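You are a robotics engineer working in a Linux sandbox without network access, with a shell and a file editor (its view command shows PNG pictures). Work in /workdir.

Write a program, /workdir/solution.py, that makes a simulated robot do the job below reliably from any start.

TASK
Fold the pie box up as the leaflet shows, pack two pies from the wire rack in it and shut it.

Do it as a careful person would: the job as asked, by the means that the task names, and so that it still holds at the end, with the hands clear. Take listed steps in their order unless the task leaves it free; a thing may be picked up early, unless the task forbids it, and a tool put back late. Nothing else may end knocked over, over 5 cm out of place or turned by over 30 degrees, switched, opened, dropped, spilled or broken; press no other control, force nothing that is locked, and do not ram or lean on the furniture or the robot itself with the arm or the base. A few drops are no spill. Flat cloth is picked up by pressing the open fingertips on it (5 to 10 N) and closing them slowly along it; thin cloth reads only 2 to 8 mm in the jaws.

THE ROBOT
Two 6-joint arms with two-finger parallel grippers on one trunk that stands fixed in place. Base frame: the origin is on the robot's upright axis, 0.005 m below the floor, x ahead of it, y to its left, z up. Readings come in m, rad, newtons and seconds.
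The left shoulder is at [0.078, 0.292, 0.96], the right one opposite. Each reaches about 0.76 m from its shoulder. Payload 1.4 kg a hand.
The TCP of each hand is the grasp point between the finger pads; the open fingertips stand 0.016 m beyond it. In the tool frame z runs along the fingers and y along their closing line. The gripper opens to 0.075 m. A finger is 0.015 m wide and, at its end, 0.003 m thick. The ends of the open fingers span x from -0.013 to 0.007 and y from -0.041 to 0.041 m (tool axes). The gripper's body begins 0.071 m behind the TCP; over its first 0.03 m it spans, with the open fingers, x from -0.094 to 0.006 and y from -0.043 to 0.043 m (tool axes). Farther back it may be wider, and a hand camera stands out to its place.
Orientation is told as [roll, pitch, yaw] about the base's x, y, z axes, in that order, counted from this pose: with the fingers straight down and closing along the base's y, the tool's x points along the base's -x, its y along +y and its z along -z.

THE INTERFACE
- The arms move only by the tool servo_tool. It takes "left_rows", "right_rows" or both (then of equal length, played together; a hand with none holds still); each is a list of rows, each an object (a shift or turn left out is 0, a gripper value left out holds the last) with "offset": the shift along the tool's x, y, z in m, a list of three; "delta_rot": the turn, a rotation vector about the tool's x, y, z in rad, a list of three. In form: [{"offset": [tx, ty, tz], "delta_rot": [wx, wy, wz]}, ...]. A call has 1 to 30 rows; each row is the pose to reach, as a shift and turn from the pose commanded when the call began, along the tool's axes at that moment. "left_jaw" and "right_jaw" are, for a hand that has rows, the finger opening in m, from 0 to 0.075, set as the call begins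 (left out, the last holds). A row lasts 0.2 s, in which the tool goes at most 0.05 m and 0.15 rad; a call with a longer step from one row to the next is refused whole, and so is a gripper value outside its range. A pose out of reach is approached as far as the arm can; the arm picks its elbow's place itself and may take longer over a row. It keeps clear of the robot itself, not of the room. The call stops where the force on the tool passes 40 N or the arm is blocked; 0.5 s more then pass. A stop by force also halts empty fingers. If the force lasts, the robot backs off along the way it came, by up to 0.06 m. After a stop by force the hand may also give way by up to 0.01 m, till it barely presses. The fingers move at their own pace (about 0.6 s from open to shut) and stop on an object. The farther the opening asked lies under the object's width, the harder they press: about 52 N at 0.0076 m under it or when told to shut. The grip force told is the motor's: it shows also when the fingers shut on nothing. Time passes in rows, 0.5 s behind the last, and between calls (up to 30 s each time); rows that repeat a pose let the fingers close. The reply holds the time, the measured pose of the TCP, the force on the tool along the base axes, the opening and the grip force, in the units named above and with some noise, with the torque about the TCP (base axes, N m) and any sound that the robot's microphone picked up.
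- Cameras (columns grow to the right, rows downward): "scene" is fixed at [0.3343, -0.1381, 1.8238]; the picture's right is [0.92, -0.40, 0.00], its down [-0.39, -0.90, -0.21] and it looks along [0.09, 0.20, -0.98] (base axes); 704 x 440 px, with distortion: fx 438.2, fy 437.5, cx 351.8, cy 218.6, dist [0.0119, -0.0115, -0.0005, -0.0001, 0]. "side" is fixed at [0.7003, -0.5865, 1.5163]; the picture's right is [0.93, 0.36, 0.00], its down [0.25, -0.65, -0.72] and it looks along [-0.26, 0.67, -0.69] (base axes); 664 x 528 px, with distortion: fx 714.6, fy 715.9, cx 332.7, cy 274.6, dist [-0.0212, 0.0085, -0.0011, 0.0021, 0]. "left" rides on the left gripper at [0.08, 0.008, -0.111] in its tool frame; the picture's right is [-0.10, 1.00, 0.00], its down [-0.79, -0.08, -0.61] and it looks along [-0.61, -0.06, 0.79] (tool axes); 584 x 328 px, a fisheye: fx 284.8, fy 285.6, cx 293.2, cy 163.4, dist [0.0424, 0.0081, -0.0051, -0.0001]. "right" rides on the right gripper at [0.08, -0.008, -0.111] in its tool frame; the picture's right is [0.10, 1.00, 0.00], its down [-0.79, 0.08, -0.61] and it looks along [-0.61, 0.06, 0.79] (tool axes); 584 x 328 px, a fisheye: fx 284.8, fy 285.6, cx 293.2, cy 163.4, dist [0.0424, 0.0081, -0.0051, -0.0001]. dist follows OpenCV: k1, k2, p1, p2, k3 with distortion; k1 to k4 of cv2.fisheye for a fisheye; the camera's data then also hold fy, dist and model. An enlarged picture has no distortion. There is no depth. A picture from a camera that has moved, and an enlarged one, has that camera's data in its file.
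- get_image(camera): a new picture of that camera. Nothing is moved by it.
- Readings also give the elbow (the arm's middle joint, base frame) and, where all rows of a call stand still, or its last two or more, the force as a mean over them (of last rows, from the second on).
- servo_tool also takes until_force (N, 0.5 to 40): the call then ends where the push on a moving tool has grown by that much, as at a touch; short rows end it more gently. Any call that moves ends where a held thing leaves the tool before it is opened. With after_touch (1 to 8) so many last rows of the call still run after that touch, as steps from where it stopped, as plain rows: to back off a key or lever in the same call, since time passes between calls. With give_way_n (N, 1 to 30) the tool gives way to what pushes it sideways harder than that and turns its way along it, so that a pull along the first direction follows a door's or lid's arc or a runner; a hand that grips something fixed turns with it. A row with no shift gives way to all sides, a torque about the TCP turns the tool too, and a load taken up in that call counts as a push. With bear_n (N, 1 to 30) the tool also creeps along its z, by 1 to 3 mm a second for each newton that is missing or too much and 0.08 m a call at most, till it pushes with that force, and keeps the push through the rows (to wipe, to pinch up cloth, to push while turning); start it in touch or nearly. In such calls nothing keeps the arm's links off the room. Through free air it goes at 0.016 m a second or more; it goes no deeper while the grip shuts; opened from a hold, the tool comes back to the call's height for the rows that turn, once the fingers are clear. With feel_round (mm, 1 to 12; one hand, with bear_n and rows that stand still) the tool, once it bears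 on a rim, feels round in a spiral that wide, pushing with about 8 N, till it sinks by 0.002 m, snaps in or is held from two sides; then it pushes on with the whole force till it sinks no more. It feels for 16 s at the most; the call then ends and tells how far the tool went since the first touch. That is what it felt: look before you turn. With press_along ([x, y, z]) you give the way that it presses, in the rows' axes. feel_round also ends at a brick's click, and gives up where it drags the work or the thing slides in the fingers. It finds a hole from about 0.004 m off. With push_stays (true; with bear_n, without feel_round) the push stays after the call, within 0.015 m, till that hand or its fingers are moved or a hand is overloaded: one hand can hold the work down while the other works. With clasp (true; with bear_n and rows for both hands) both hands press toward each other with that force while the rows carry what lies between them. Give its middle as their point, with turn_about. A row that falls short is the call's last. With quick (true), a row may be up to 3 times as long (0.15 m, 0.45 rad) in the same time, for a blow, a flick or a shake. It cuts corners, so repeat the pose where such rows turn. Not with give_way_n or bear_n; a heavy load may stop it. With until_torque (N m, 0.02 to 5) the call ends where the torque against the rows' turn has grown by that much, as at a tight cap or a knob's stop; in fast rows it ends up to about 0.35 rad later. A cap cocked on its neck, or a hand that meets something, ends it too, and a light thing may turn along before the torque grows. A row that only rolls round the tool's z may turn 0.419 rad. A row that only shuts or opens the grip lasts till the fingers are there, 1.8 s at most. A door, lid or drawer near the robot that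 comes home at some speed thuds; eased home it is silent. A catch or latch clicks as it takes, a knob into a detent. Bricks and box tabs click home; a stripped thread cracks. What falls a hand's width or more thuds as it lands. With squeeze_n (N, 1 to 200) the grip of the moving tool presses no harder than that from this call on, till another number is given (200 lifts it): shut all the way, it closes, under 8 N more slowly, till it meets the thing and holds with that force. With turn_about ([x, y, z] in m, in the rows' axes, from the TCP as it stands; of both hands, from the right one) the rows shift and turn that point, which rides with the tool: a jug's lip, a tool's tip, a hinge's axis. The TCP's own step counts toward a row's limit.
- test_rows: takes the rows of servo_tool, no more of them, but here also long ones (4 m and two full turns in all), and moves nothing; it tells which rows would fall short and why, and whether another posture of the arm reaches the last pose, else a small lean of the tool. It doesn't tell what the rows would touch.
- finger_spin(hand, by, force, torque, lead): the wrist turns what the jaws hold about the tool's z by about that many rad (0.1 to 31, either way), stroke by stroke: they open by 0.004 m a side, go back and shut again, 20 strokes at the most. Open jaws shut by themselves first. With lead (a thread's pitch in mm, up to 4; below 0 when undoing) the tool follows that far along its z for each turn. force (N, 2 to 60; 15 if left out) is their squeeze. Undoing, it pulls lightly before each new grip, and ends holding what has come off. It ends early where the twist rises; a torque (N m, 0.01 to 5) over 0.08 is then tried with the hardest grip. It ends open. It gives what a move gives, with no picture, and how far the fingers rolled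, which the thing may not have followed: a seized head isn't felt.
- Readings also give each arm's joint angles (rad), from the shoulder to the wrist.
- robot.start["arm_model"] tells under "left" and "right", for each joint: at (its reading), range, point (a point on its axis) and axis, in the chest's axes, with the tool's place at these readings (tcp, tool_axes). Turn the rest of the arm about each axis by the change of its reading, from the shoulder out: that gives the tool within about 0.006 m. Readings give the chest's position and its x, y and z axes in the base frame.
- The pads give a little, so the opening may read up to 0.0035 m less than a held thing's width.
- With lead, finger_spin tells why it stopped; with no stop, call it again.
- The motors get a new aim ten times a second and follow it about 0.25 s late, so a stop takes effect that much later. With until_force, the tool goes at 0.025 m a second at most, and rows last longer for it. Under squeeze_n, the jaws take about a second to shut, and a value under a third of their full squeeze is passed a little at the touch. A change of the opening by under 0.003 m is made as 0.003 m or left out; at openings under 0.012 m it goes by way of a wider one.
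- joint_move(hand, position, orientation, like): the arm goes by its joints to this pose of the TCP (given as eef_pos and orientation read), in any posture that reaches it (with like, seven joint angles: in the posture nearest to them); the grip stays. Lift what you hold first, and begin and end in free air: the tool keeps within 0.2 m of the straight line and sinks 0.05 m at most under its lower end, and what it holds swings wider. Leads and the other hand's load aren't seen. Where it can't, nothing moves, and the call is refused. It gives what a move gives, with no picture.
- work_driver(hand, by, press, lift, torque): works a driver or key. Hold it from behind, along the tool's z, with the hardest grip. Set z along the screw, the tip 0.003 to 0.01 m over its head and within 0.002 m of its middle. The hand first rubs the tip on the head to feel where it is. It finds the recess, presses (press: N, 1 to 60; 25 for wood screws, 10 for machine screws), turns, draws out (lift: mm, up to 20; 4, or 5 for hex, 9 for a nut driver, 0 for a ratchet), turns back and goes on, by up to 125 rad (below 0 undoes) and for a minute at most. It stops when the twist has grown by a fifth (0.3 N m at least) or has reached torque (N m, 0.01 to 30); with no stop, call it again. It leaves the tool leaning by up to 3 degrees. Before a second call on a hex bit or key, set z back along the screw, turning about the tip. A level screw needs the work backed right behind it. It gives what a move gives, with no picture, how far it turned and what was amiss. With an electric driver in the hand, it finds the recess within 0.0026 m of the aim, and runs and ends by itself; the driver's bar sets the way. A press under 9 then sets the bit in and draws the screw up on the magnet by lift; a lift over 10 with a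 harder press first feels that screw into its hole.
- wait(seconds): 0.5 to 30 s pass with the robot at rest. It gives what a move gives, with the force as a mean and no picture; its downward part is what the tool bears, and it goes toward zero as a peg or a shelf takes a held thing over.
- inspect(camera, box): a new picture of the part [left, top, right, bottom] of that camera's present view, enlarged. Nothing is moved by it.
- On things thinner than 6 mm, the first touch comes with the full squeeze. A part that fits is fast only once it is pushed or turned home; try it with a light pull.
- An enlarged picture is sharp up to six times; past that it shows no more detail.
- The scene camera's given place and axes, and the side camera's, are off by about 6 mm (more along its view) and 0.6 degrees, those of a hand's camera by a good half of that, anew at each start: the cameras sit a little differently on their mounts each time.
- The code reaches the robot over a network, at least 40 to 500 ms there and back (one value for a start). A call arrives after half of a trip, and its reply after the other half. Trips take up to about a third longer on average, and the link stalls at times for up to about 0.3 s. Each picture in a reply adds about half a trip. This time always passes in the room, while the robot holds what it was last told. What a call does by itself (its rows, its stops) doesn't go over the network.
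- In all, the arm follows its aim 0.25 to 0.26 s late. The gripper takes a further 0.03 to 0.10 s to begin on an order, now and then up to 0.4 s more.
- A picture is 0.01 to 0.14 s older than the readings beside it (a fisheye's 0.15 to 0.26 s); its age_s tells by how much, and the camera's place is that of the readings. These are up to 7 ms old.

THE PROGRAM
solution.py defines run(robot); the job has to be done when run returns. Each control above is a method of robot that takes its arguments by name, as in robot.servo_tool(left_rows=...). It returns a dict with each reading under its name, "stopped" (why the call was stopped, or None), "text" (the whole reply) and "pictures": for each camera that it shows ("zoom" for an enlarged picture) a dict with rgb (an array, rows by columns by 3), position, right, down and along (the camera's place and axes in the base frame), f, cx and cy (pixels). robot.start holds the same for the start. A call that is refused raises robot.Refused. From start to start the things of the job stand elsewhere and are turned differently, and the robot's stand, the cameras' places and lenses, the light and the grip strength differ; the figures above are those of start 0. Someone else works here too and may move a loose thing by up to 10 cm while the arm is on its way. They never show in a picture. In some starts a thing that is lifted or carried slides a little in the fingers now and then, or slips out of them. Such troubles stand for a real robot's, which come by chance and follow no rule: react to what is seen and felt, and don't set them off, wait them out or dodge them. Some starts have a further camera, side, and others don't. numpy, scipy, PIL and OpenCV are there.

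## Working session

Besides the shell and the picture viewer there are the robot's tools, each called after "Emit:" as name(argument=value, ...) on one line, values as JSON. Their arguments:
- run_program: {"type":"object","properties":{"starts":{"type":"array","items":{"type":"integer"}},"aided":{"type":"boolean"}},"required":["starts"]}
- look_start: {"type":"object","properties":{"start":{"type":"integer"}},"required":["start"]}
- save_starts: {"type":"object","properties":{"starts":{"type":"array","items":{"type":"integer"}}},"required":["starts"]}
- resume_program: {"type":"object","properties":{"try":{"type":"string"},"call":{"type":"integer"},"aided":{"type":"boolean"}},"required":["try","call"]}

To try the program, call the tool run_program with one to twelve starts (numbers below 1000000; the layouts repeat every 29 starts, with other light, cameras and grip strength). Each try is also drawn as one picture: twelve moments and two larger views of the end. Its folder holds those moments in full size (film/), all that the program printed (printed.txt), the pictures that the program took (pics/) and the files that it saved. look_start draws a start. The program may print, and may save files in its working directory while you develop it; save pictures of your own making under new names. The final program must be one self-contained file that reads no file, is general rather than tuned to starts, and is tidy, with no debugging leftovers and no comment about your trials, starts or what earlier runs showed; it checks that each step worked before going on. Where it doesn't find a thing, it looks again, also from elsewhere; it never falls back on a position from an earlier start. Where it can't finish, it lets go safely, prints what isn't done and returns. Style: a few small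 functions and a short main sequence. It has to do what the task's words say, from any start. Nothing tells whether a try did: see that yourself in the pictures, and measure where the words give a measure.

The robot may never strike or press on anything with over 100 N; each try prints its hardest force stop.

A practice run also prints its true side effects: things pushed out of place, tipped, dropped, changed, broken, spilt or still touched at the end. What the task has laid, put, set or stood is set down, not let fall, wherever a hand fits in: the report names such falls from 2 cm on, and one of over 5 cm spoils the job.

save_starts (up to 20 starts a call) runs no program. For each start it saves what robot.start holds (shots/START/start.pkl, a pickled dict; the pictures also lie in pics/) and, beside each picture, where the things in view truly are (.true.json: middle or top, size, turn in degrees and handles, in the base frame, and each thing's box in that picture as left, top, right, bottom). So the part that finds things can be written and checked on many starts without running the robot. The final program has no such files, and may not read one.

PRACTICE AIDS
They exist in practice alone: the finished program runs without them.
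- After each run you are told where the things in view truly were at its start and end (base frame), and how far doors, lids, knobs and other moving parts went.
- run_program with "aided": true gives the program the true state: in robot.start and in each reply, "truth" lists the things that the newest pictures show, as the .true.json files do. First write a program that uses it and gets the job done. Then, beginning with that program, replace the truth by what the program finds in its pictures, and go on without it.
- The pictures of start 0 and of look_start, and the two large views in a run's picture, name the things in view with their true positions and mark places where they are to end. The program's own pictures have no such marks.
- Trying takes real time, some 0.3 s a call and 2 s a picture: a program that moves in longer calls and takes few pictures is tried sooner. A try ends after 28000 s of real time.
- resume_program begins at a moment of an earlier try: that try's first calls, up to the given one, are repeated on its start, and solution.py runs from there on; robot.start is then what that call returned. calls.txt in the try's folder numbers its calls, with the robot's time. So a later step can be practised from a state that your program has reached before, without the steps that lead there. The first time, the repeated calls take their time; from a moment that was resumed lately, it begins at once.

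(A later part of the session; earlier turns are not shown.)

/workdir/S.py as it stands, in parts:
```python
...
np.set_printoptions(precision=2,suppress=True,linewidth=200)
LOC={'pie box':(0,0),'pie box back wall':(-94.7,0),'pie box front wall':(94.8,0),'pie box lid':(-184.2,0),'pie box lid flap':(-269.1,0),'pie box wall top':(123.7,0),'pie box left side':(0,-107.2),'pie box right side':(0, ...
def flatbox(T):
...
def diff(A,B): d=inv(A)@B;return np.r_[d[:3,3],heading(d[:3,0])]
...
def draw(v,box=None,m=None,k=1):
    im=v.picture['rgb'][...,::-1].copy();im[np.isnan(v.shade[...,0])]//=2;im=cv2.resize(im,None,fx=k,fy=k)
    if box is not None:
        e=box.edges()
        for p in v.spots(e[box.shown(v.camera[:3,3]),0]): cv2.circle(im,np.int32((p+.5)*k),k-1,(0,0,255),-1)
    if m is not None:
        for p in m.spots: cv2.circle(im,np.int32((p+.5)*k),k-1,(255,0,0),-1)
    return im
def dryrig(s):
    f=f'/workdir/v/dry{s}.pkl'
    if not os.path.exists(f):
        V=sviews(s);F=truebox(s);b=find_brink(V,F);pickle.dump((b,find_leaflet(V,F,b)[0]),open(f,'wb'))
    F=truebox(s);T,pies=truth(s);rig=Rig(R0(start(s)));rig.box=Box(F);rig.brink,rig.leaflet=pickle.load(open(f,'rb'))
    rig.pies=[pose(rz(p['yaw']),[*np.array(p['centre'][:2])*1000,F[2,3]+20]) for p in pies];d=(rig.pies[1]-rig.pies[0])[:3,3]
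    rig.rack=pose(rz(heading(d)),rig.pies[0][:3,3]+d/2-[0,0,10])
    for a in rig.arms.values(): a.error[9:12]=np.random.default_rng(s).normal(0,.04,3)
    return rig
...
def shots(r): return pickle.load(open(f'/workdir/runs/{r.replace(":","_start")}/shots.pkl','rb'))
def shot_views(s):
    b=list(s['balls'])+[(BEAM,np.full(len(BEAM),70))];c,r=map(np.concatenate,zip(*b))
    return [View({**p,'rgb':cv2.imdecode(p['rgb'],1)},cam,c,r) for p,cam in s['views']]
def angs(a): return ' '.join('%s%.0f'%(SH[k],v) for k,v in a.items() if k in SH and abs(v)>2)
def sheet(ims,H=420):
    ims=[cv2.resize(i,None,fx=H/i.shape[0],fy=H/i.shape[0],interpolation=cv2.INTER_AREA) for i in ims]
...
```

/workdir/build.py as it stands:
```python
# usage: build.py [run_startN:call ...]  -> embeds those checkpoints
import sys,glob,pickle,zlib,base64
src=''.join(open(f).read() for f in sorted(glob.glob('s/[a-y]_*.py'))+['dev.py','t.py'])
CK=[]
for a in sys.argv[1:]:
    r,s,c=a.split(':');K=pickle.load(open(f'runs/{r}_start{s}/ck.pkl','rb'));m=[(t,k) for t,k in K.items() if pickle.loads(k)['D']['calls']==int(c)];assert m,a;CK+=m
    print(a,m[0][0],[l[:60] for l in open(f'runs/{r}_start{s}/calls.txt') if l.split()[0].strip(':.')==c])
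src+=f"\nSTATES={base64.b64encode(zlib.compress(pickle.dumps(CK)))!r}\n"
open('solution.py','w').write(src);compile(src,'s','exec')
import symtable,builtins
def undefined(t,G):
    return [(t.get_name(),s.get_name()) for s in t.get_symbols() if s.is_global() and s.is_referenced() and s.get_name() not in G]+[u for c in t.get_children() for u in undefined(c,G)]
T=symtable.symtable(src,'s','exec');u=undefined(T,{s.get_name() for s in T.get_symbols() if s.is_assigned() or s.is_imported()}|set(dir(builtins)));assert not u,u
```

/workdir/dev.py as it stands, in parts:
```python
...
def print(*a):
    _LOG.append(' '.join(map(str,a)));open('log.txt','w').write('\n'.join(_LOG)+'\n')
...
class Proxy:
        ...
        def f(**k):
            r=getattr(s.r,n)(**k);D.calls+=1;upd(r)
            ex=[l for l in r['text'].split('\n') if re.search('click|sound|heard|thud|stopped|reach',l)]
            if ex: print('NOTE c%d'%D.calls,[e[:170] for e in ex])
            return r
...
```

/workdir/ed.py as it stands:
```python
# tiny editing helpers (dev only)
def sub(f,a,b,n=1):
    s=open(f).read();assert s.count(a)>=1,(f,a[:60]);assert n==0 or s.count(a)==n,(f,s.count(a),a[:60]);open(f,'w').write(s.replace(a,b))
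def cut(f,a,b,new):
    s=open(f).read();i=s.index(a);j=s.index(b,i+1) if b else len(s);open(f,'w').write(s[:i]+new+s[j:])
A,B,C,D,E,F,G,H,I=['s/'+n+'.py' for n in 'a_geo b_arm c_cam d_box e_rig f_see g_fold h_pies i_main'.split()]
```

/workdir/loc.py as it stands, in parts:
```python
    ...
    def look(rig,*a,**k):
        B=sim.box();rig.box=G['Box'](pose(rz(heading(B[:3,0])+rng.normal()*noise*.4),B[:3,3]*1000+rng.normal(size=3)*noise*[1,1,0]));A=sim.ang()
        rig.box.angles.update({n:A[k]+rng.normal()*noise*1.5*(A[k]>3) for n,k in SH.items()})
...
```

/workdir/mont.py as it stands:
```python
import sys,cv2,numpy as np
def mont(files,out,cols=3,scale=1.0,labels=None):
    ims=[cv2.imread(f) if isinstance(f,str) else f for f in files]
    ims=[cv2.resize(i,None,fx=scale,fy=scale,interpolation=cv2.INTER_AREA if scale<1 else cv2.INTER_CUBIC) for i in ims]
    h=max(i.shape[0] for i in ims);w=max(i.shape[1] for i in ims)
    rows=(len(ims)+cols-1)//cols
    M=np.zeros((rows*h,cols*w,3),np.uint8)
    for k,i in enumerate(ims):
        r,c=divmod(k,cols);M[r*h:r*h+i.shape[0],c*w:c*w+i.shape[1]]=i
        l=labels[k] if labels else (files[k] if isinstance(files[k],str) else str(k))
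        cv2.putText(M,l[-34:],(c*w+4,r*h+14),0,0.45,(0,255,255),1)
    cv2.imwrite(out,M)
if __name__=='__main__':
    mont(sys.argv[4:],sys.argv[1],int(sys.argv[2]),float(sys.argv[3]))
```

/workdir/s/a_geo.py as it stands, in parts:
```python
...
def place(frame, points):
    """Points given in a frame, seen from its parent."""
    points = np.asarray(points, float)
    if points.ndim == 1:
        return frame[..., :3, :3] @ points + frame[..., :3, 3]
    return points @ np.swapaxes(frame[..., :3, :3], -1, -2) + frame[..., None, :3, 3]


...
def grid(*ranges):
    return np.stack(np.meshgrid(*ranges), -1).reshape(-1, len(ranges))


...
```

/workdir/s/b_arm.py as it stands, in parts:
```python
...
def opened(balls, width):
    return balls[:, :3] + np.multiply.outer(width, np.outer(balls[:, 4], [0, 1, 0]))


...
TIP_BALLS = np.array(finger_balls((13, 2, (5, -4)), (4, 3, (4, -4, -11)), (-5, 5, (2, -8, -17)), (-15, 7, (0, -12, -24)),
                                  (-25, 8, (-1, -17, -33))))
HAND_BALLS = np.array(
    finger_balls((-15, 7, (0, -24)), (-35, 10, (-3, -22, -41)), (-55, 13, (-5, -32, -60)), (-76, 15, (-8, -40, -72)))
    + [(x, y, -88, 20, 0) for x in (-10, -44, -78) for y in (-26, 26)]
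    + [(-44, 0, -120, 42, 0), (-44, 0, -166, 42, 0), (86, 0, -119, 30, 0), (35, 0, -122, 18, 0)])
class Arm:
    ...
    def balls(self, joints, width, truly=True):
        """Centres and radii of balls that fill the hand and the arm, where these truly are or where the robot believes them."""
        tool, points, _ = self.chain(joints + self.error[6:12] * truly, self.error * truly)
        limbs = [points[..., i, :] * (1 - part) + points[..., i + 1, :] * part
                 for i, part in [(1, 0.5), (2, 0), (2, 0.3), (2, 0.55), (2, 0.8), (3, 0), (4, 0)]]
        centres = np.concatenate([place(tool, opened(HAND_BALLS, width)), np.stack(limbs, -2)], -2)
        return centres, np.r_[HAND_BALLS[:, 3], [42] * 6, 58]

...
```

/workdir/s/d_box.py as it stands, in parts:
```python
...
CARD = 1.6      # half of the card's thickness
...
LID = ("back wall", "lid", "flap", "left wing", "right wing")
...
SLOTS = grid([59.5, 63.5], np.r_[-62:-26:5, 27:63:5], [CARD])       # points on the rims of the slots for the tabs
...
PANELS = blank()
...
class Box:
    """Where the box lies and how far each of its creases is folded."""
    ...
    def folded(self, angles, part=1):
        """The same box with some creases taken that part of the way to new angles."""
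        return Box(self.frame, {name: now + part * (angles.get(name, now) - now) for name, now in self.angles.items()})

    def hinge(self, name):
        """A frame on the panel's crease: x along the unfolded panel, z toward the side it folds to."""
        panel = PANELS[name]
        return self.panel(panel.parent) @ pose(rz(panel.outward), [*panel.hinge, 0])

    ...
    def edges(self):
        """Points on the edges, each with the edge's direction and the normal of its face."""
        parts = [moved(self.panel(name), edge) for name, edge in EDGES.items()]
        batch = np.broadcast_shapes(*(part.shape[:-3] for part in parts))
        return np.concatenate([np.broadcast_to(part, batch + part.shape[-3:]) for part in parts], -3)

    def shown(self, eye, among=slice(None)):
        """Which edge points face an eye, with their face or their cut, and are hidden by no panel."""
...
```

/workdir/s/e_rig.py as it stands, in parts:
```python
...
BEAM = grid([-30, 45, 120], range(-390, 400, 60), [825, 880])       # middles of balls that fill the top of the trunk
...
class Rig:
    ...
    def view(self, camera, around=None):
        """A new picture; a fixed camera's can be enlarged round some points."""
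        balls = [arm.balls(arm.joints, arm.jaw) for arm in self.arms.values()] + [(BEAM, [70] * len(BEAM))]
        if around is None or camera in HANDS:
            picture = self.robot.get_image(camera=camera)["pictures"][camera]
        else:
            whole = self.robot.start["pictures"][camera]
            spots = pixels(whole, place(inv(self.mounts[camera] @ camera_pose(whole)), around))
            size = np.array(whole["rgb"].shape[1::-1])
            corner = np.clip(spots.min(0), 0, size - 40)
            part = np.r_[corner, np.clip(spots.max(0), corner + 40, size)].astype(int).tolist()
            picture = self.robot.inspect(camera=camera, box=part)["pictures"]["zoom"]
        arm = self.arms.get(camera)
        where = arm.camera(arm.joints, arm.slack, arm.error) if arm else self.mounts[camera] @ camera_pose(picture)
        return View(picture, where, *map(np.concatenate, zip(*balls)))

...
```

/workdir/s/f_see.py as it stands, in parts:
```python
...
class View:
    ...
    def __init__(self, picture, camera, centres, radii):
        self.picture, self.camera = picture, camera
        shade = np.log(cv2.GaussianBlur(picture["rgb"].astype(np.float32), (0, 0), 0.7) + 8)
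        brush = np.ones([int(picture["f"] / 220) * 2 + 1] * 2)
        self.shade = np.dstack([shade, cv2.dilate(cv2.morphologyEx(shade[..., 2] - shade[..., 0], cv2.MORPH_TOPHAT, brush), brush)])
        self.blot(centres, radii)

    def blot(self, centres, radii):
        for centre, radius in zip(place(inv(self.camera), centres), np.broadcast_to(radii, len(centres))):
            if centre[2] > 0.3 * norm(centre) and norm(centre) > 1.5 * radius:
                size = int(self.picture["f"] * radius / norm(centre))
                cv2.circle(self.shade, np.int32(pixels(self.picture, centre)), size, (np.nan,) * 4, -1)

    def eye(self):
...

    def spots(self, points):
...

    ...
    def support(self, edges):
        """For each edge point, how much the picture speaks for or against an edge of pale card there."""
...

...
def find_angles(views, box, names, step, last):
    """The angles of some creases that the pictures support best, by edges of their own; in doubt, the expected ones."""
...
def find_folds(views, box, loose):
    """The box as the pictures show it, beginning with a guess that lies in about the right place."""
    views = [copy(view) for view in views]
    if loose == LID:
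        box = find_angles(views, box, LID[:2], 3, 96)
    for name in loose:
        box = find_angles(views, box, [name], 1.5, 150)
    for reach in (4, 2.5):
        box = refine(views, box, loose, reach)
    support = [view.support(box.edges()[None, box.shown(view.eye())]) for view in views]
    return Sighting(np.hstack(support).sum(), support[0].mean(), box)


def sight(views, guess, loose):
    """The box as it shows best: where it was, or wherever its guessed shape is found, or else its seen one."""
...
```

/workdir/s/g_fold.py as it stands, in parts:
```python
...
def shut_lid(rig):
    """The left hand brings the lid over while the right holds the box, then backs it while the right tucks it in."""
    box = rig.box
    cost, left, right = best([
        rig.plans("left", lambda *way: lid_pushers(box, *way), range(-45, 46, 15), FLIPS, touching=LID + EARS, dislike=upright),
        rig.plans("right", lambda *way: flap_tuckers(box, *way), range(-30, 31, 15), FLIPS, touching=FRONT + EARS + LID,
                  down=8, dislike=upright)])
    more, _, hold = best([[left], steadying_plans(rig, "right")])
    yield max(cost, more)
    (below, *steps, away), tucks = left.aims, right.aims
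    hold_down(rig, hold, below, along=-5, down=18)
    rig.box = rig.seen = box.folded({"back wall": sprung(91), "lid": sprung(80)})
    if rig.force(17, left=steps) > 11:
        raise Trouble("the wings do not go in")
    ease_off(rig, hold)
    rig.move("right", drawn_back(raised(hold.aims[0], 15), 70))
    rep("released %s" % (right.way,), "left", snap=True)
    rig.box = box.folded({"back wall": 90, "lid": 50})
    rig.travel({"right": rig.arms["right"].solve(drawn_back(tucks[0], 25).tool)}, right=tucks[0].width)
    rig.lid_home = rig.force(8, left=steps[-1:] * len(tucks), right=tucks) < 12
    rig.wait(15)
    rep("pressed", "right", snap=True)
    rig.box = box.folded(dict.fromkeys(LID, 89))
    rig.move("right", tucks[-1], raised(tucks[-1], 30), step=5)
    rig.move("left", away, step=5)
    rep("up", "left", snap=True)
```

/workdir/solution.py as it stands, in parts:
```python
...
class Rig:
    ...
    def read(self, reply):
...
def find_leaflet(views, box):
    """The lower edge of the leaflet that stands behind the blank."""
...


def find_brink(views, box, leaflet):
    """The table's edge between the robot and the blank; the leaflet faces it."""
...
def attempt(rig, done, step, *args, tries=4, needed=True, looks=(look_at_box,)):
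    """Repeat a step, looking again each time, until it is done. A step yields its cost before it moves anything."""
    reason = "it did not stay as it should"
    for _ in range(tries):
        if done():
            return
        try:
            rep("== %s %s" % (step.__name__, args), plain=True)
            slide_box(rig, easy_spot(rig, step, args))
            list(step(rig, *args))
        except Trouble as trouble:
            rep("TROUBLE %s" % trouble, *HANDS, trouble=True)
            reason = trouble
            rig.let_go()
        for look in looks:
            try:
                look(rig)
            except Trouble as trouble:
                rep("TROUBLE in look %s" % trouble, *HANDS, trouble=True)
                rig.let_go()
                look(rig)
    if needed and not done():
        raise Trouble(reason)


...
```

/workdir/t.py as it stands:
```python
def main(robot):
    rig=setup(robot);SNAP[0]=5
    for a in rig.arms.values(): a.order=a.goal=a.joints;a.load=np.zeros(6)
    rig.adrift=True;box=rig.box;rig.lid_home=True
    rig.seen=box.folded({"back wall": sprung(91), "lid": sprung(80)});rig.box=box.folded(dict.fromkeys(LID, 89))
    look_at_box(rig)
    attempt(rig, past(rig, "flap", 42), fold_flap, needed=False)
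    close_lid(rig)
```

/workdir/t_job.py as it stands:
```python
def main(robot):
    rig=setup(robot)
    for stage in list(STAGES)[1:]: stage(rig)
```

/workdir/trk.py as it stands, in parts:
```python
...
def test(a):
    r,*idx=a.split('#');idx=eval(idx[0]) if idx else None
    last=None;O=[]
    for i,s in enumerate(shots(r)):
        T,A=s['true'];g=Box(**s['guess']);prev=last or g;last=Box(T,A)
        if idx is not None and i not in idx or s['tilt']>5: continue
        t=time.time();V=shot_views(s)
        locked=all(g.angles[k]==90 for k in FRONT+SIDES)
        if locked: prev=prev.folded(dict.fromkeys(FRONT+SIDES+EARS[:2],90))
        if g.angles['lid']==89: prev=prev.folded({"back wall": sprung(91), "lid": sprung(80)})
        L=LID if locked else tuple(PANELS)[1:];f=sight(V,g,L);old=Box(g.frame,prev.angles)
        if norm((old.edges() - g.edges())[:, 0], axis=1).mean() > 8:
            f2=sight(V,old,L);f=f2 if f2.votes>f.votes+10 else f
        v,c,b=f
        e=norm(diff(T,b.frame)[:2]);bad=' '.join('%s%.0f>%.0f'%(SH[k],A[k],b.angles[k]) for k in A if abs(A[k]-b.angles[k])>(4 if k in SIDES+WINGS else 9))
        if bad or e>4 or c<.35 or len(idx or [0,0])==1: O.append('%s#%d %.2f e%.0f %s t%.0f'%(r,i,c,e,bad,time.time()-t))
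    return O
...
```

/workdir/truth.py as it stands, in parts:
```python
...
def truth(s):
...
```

View /workdir/runs/084_start120/snaps.jpg

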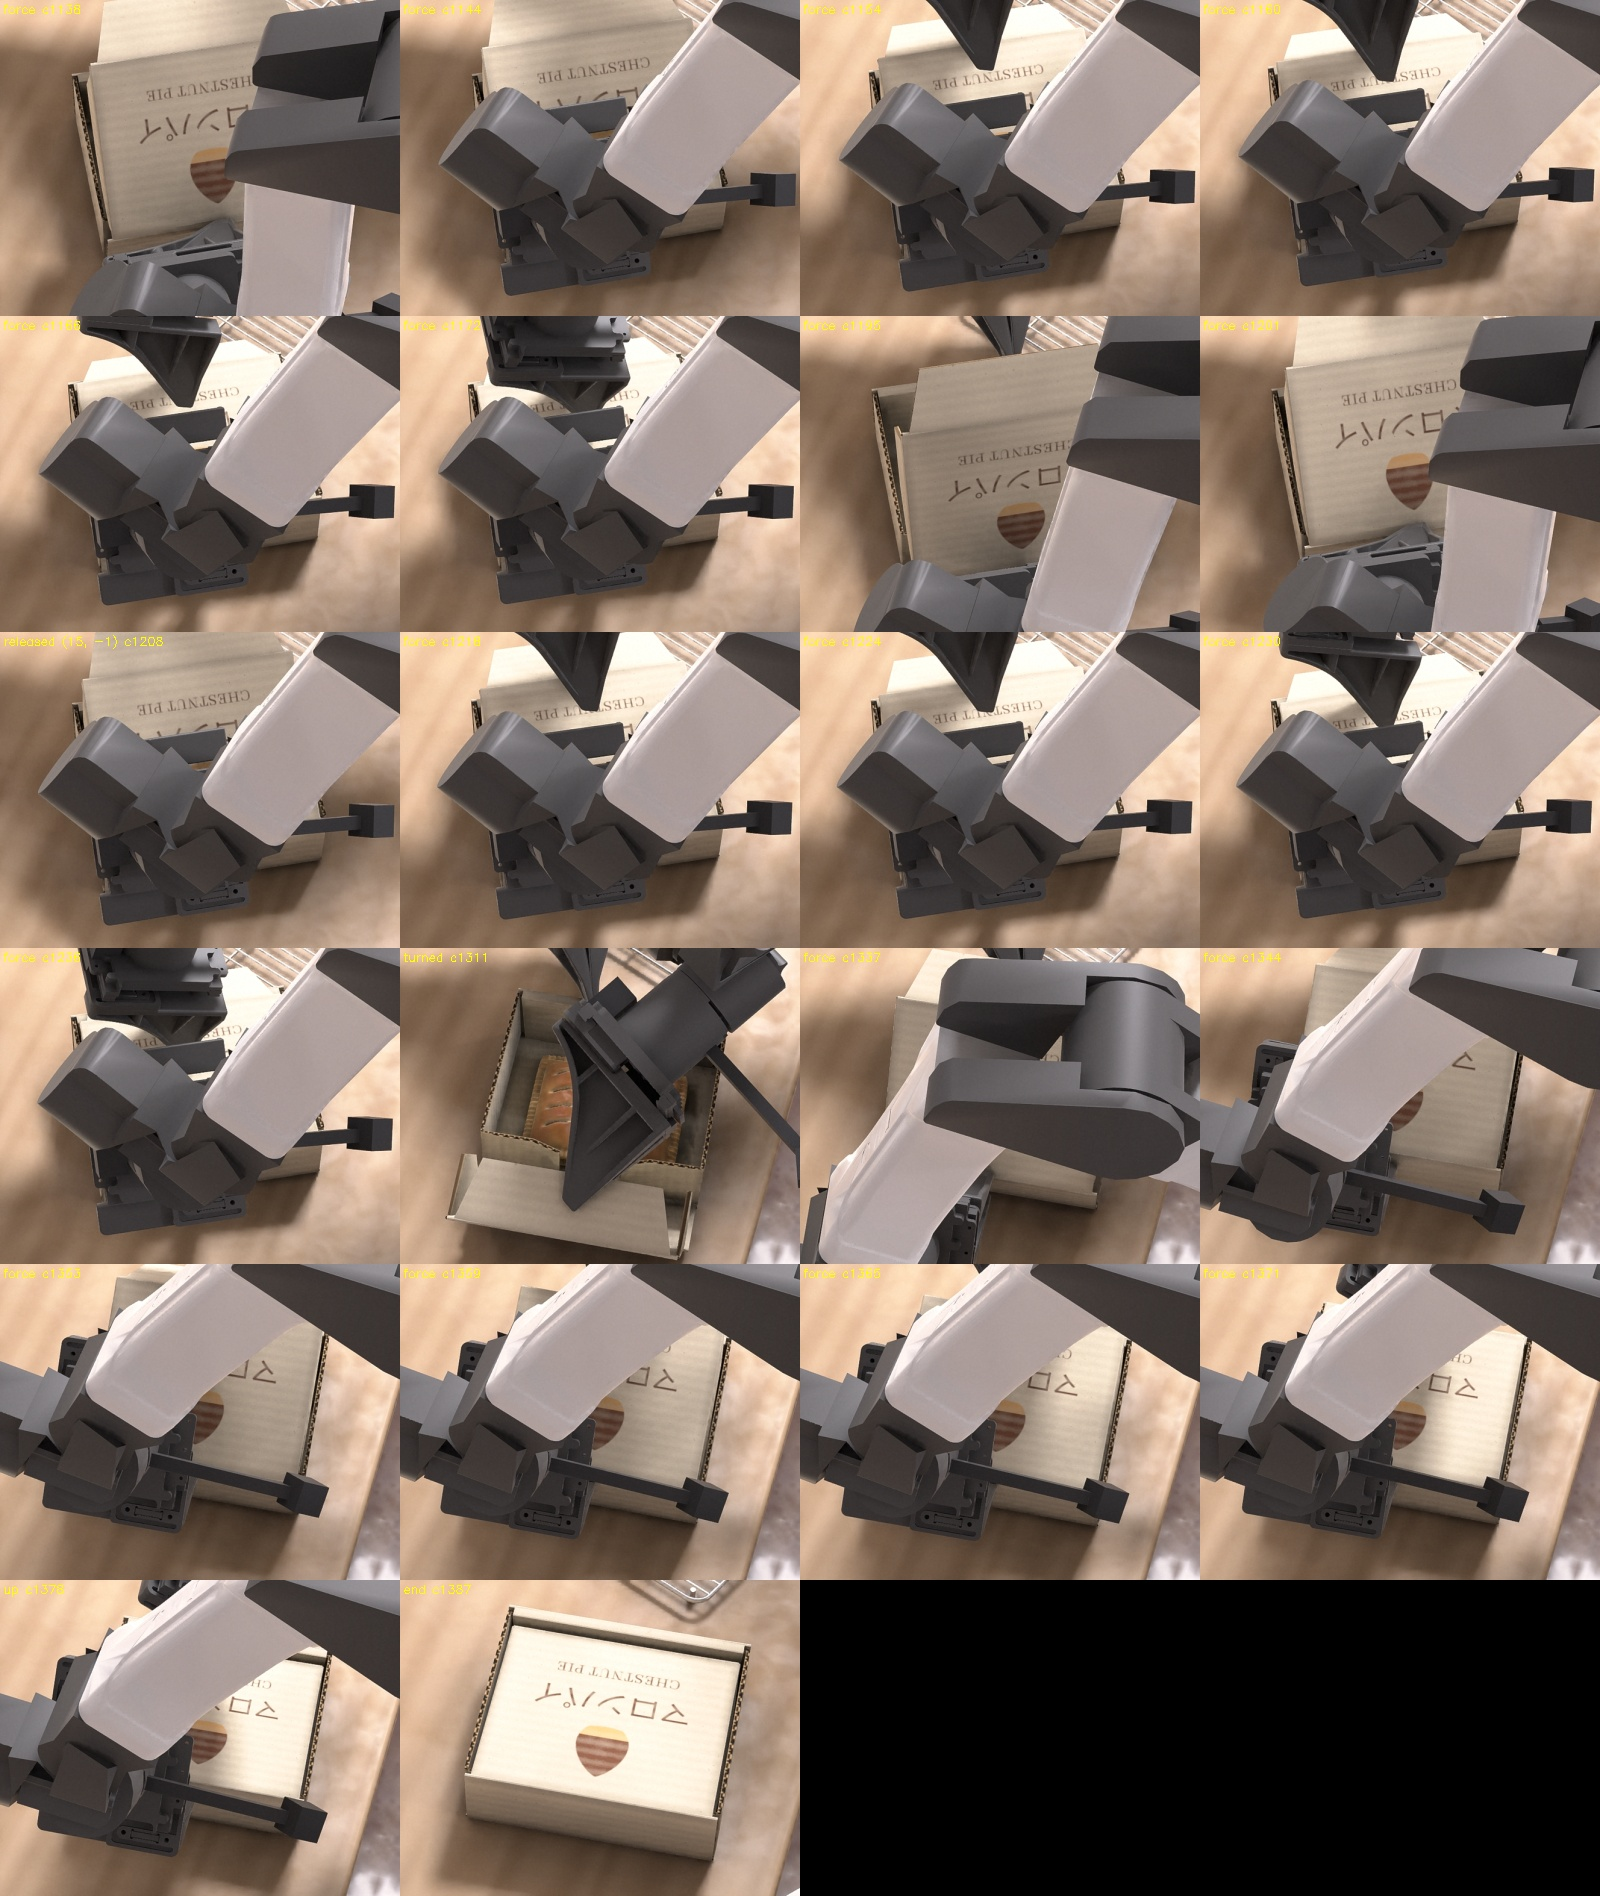

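```bash
cd /workdir && cat > x.py <<'E'
from S import *
def prof(V,box,name,R):
    boxes=box.folded({name:R});edges=boxes.edges();moving=norm((edges[0]-edges[-1])[:,0],axis=-1)>8
    print('prior',3.5+moving.sum()/40,R)
    for v in V:
      for L in (0,141):
        lines=np.r_[place(box.frame,SLOTS),place(box.hinge(name),grid([0],range(-70,71),[CARD]))[:L]]
        own=KDTree(v.spots(np.r_[edges[0,box.shown(v.eye())&~moving,0],lines])).query(v.spots(edges[:,moving,0]))[0]>4
        print((v.support(edges[:,moving])*boxes.shown(v.eye(),moving)*own).sum(1).round().astype(int))
I=[]
for r,i,n,R,L in (('084:120',0,'flap',np.r_[18:34:3,100:115:3.],LID),('079:24',13,'right front ear',np.r_[48:82:3.],tuple(PANELS)[1:])):
    s=shots(r)[i];T,A=s['true'];g=Box(**s['guess']);V=shot_views(s);print(angs(g.angles))
    for x in g,Box(T,A): f=sight(V,x,L);print('%.0f %.2f'%f[:2],angs(f.box.angles),diff(T,f.box.frame))
    prof(V,f.box,n,R)
    I.append(np.hstack([cv2.resize(d:=draw(v,f.box.folded({n:A[n]}),k=2),(int(d.shape[1]*300/d.shape[0]),300),interpolation=cv2.INTER_AREA) for v in V]))
w=max(i.shape[1] for i in I);cv2.imwrite('v/p.jpg',np.vstack([cv2.copyMakeBorder(i,0,0,0,w-i.shape[1],0) for i in I]))
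E
python3 x.py
```

```text
FW90 WT90 IW90 BW89 LID89 FL89 LS90 LW89 LF90 LB92 RS90 RW89 RF90 RB91
320 0.39 FW90 WT90 IW90 BW52 LID56 FL104 LS90 LW84 LF90 LB92 RS90 RW94 RF90 RB91 [-0.98  1.06  0.    0.14]
326 0.49 FW89 WT90 IW89 BW53 LID54 FL25 LS89 LW89 LF90 LB88 RS90 RW88 RF90 RB90 [-1.32  0.83  0.    0.22]
prior 4.85 [ 18.  21.  24.  27.  30.  33. 100. 103. 106. 109. 112.]
[ 2 18 17 18  5  7 15 15  9 -2 -2]
[ 2 18 17 18  5  7 15 15  9 -2 -2]
[-1 -1  1  3  3  2  0  0  0  0  0]
[-1 -1  1  3  3  2  0  0  0  0  0]
[-4 -3  0  4  0 -3 -2 -2 -2 -2 -2]
[-4 -3  0  3 -1 -4 -2 -2 -2 -2 -2]
LS86 LF94 LB-13 RS86 RF57 RB-7
422 0.50 LS86 LF95 LB-12 RS86 RF75 RB-7 [-0.09 -0.99  0.    0.06]
421 0.50 LS86 LF94 LB-13 RS86 RF73 RB-7 [-0.16 -0.92  0.    0.05]
prior 4.4 [48. 51. 54. 57. 60. 63. 66. 69. 72. 75. 78. 81.]
[-2 -2 -3  9 10  3  3  1  1  1  0 -1]
[-1 -1 -3  7  8  3  2  0  1  1  0 -1]
[-3 -3 -3 -3 -3 -1  2  3  3  2 -1 -2]
[-3 -3 -3 -3 -3 -1  2  3  3  2 -1 -2]
[0 3 4 2 3 0 1 2 5 6 6 4]
[0 0 0 0 0 0 1 1 4 6 6 4]
```

View /workdir/v/p.jpg

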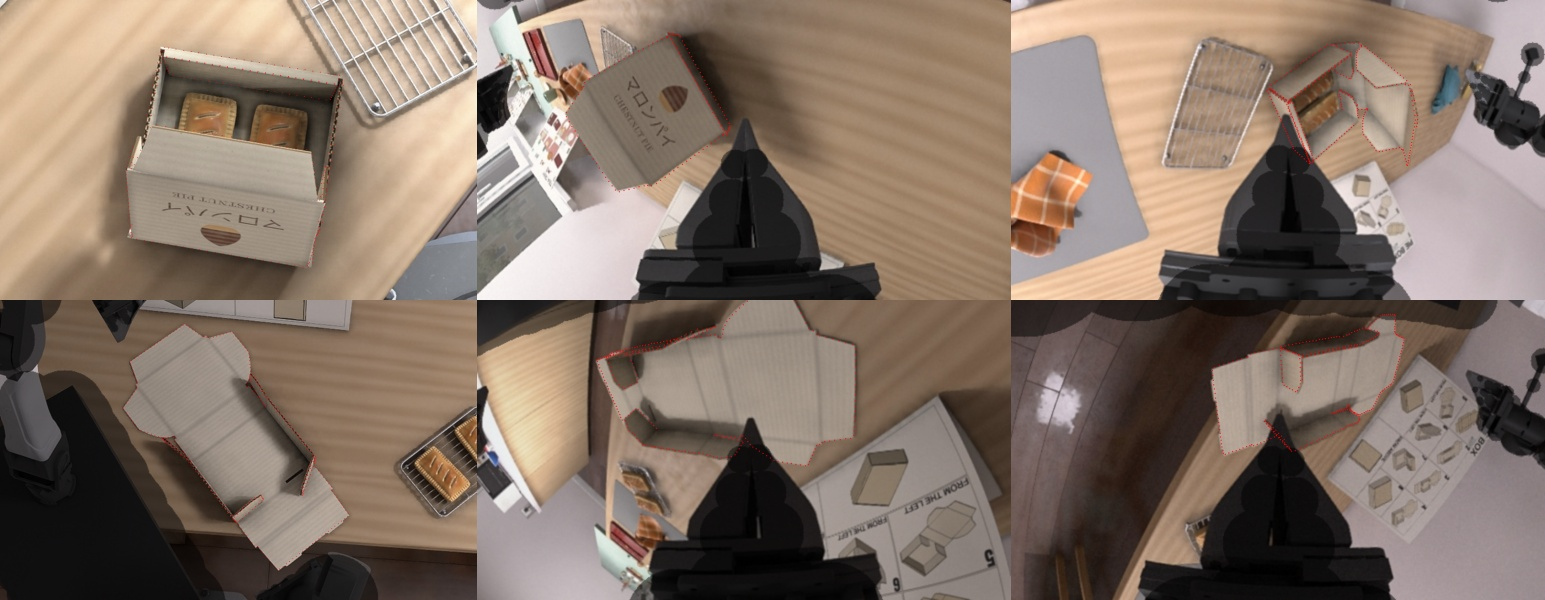

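```bash
cd /workdir && python3 - <<'E'
from ed import *
sub(G,'rig.box = box.folded(dict.fromkeys(LID, 89))','rig.box = box.folded({"back wall": 89, "lid": 89, "flap": 62})')
sub(F,'self.blot(centres, radii)\n','self.blot(centres, radii + 3)\n')
sub('trk.py',"if g.angles['lid']==89: prev=","if g.angles['lid']==89: g=g.folded({'flap':62});prev=")
E
python3 trk.py '084:120#[0]' '084:120#[1]' '079:24#[13]' '082:118#[38]' '082:125#[44]' '082:141#[42]' '082:136#[41]' '082:142#[33]' '082:142#[15]'; cat s/b_arm.py | sed -n 1,169p | grep -n -A16 'def balls\|^TIP_BALLS\|^HAND_BALLS' | cut -c1-170 | head -50
```

```text
084:120#0 0.42 e1 LW90>85 FL27>107 t32
084:120#1 0.49 e1  t22
079:24#13 0.50 e1 RF57>75 t6
082:118#38 0.46 e2 FL85>71 LW90>86 t21
082:125#44 0.53 e2 FL85>71 t21
082:141#42 0.45 e1 FL84>71 LW91>84 t21
082:136#41 0.42 e1 FL84>62 t27
082:142#33 0.50 e1  t10
082:142#15 0.51 e0  t6
25:TIP_BALLS = np.array(finger_balls((13, 2, (5, -4)), (4, 3, (4, -4, -11)), (-5, 5, (2, -8, -17)), (-15, 7, (0, -12, -24)),
26-                                  (-25, 8, (-1, -17, -33))))
27:HAND_BALLS = np.array(
28-    finger_balls((-15, 7, (0, -24)), (-35, 10, (-3, -22, -41)), (-55, 13, (-5, -32, -60)), (-76, 15, (-8, -40, -72)))
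29-    + [(x, y, -88, 20, 0) for x in (-10, -44, -78) for y in (-26, 26)]
30-    + [(-44, 0, -120, 42, 0), (-44, 0, -166, 42, 0), (86, 0, -119, 30, 0), (35, 0, -122, 18, 0)])
31-
32-
33-class Arm:
34-    """Kinematics of one arm: as its motors tell it, and as the cameras show it to be."""
35-
36-    def __init__(self, hand, start):
37-        model, chest = start["arm_model"][hand], np.array(start["chest position"])
38-        self.hand = hand
39-        self.zero = np.array(model["at"])[JOINTS]
40-        self.limits = np.array(model["range"])[JOINTS].T
41-        self.points = (np.array(model["point"])[JOINTS] + chest) * 1000
42-        self.axes = unit(np.array(model["axis"])[JOINTS])
43-        self.tool = pose(turn(rotvec(np.array(model["tool_axes"]).T)), (model["tcp"] + chest) * 1000)
--
142:    def balls(self, joints, width, truly=True):
143-        """Centres and radii of balls that fill the hand and the arm, where these truly are or where the robot believes them."""
144-        tool, points, _ = self.chain(joints + self.error[6:12] * truly, self.error * truly)
145-        limbs = [points[..., i, :] * (1 - part) + points[..., i + 1, :] * part
146-                 for i, part in [(1, 0.5), (2, 0), (2, 0.3), (2, 0.55), (2, 0.8), (3, 0), (4, 0)]]
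147-        centres = np.concatenate([place(tool, opened(HAND_BALLS, width)), np.stack(limbs, -2)], -2)
148-        return centres, np.r_[HAND_BALLS[:, 3], [42] * 6, 58]
149-
150-    def orders(self, track, load, count):
151-        """What to tell the motors in so many rows: each joint is led by as much as friction and load hold it back."""
152-        part = np.linspace(0, 1, count + 1)[1:]
153-        track = np.stack([np.interp(part * len(track), range(len(track) + 1), one)
154-                          for one in np.vstack([self.goal, track]).T], -1)
155-        lead = np.clip(self.order - self.load - self.goal, LAG_DOWN, LAG_UP)
156-        last, leads = self.goal if self.load.any() else self.joints, []
157-        for joints in track:
158-            moved = np.abs(joints - last) > 0.0015
```

```bash
cd /workdir && python3 - <<'E'
from ed import *
sub(F,'box = find_angles(views, box, [name], 1.5, 150)','box = find_angles(views, box, [name], 1.5, 96 if name in LID[:3] else 150)')
sub(B,'def balls(self, joints, width, truly=True):','def balls(self, joints, width, truly=True, hand=HAND_BALLS):')
sub(B,'opened(HAND_BALLS, width)), np.stack','opened(hand, width)), np.stack')
sub(B,'np.r_[HAND_BALLS[:, 3], [42]','np.r_[hand[:, 3], [42]')
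sub(E,'''        balls = [arm.balls(arm.joints, arm.jaw) for arm in self.arms.values()] + [(BEAM, [70] * len(BEAM))]
''','''        balls = [arm.balls(arm.joints, arm.jaw, hand=np.r_[TIP_BALLS, HAND_BALLS]) for arm in self.arms.values()]
        balls.append((BEAM, [70] * len(BEAM)))
''')
sub('S.py',"""    b=list(s['balls'])+[""","""    b=list(s['balls'])
    for c,_ in s['balls']:
        h=opened(HAND_BALLS,0);M=np.linalg.lstsq(np.c_[h,np.ones(len(h))],c[:len(h)],rcond=None)[0];b.append((opened(TIP_BALLS,0)@M[:3]+M[3],TIP_BALLS[:,3]))
    b=b+[""")
E
python3 trk.py '084:120#[0]' '079:24#[13]' '082:118#[38]' '082:142#[33]'; (nohup python3 trk.py 082:119 082:121 082:122 079:17 079:2 079:5 079:26 082:140 > trk.out 2>&1 &); cat s/a_geo.py | sed -n 1,40p; sed -n 1,24p s/b_arm.py
```

```text
084:120#0 0.49 e1  t32
079:24#13 0.52 e1  t6
082:118#38 0.46 e2 FL85>70 LW90>86 t22
082:142#33 0.50 e1  t10
import re
from collections import namedtuple
from contextlib import suppress
from copy import copy
from itertools import chain, product

import cv2
import numpy as np
from numpy.linalg import inv, norm
from scipy.optimize import least_squares
from scipy.spatial import KDTree
from scipy.spatial.distance import cdist
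from scipy.spatial.transform import Rotation

HANDS = ("left", "right")
DOWN = np.diag([-1.0, 1.0, -1.0])


class Trouble(Exception):
    """A step could not be done."""


# ---------------------------------------------------------------- poses

def pose(rot=np.eye(3), at=(0, 0, 0)):
    rot, at = np.asarray(rot), np.asarray(at)
    out = np.zeros(np.broadcast_shapes(rot.shape[:-2], at.shape[:-1]) + (4, 4))
    out[..., :3, :3], out[..., :3, 3], out[..., 3, 3] = rot, at, 1
    return out


def turn(vector):
    """Rotation matrices of rotation vectors."""
    vector = np.asarray(vector, float)
    angle = norm(vector, axis=-1)[..., None, None] + 1e-12
    x, y, z = np.moveaxis(vector, -1, 0)
    skew = np.stack([0 * x, -z, y, z, 0 * x, -x, -y, x, 0 * x], -1).reshape(x.shape + (3, 3)) / angle
    return np.eye(3) + np.sin(angle) * skew + (1 - np.cos(angle)) * skew @ skew


# ---------------------------------------------------------------- arms

JOINTS = [0, 1, 3, 4, 5, 6]
SQUARE = np.radians([0, 0, 90, 90, 90, 0])
LAG_UP = np.array([4.0, 11.0, 6.0, 7.0, 9.5, 6.5]) * 1e-3      # how far friction holds a joint back, rad
LAG_DOWN = -np.array([4.0, 18.0, 7.0, 8.5, 9.5, 6.0]) * 1e-3
STIFFNESS = np.array([80.0, 80, 80, 10, 10, 10])              # of the joints, N m per rad
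PLAY = np.array([3.0, 1.0, 0.0, 0.0, 1.2, 1.0]) * 1e-3         # gear play behind the encoders, rad
LINK_MASS = np.array([1.47, 0.98, 0.47, 0.4, 0.6])
# Unknowns of an arm: its mount (6), joint zeros (6), sag per N m (6), link shifts (15), camera mount (6).
ERROR_MEAN = np.r_[np.zeros(12), 0, 0.8, 0.3, 7, 3, 0, np.zeros(21)] * 1e-3
ERROR_SPREAD = np.r_[[6000] * 3, [10] * 3, 1, 1, 1, 45, 35, 35, 0.01, 0.3, 0.3, 4, 4, 0.01,
                     [900] * 15, [3500] * 3, [4.5] * 3] * 1e-3


def finger_balls(*rows):
    return [(x, side * radius * 0.6, z, radius, side / 2) for side in (-1, 1) for z, radius, row in rows for x in row]


def opened(balls, width):
    return balls[:, :3] + np.multiply.outer(width, np.outer(balls[:, 4], [0, 1, 0]))


# Balls that fill a hand: centre in the tool's frame, radius, and how the ball moves with the opening.
```

```bash
cd /workdir && cat > final.py <<'E'
# builds the self-contained final solution.py from s/*.py
import glob,re,sys,symtable,builtins,ast
src=''.join(open(f).read() for f in sorted(glob.glob('s/[a-y]_*.py')))
src=re.sub(r'except Trouble as trouble:\n +rep\("TROUBLE in look.*\n','except Trouble:\n',src)
src=''.join(l for l in src.splitlines(True) if not re.match(r' +(rep|note)\(',l)).rstrip()+'\n'
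def undefined(t,G):
    return [(t.get_name(),s.get_name()) for s in t.get_symbols() if s.is_global() and s.is_referenced() and s.get_name() not in G]+[u for c in t.get_children() for u in undefined(c,G)]
T=symtable.symtable(src,'s','exec');G={s.get_name() for s in T.get_symbols() if s.is_assigned() or s.is_imported()};u=undefined(T,G|set(dir(builtins)));assert not u,u
names=G|{n.name for n in ast.walk(ast.parse(src)) if isinstance(n,ast.FunctionDef)}
print('unused',[n for n in names if len(re.findall(r'\b%s\b'%n,src))<2],'lines',src.count('\n'),'long',sum(len(l)>130 for l in src.splitlines()))
open(sys.argv[1] if sys.argv[1:] else 'solution.py','w').write(src)
E
python3 final.py v/final.py; python3 - <<'E'
from ed import *
sub('S.py',"b=find_brink(V,F);pickle.dump((b,find_leaflet(V,F,b)[0]),open(f,'wb'))","l=find_leaflet(V,Box(F));pickle.dump((find_brink(V,Box(F),l),l),open(f,'wb'))")
E
rm v/dry*.pkl; cp -r s old/s_085; cp t_job.py t.py && python3 build.py; (nohup sh -c 'while pgrep -f trk.py$ >/dev/null; do sleep 5; done; python3 dry.py "range(29)"' > dry.out 2>&1 &)
```

```text
unused ['run'] lines 1738 long 15
```

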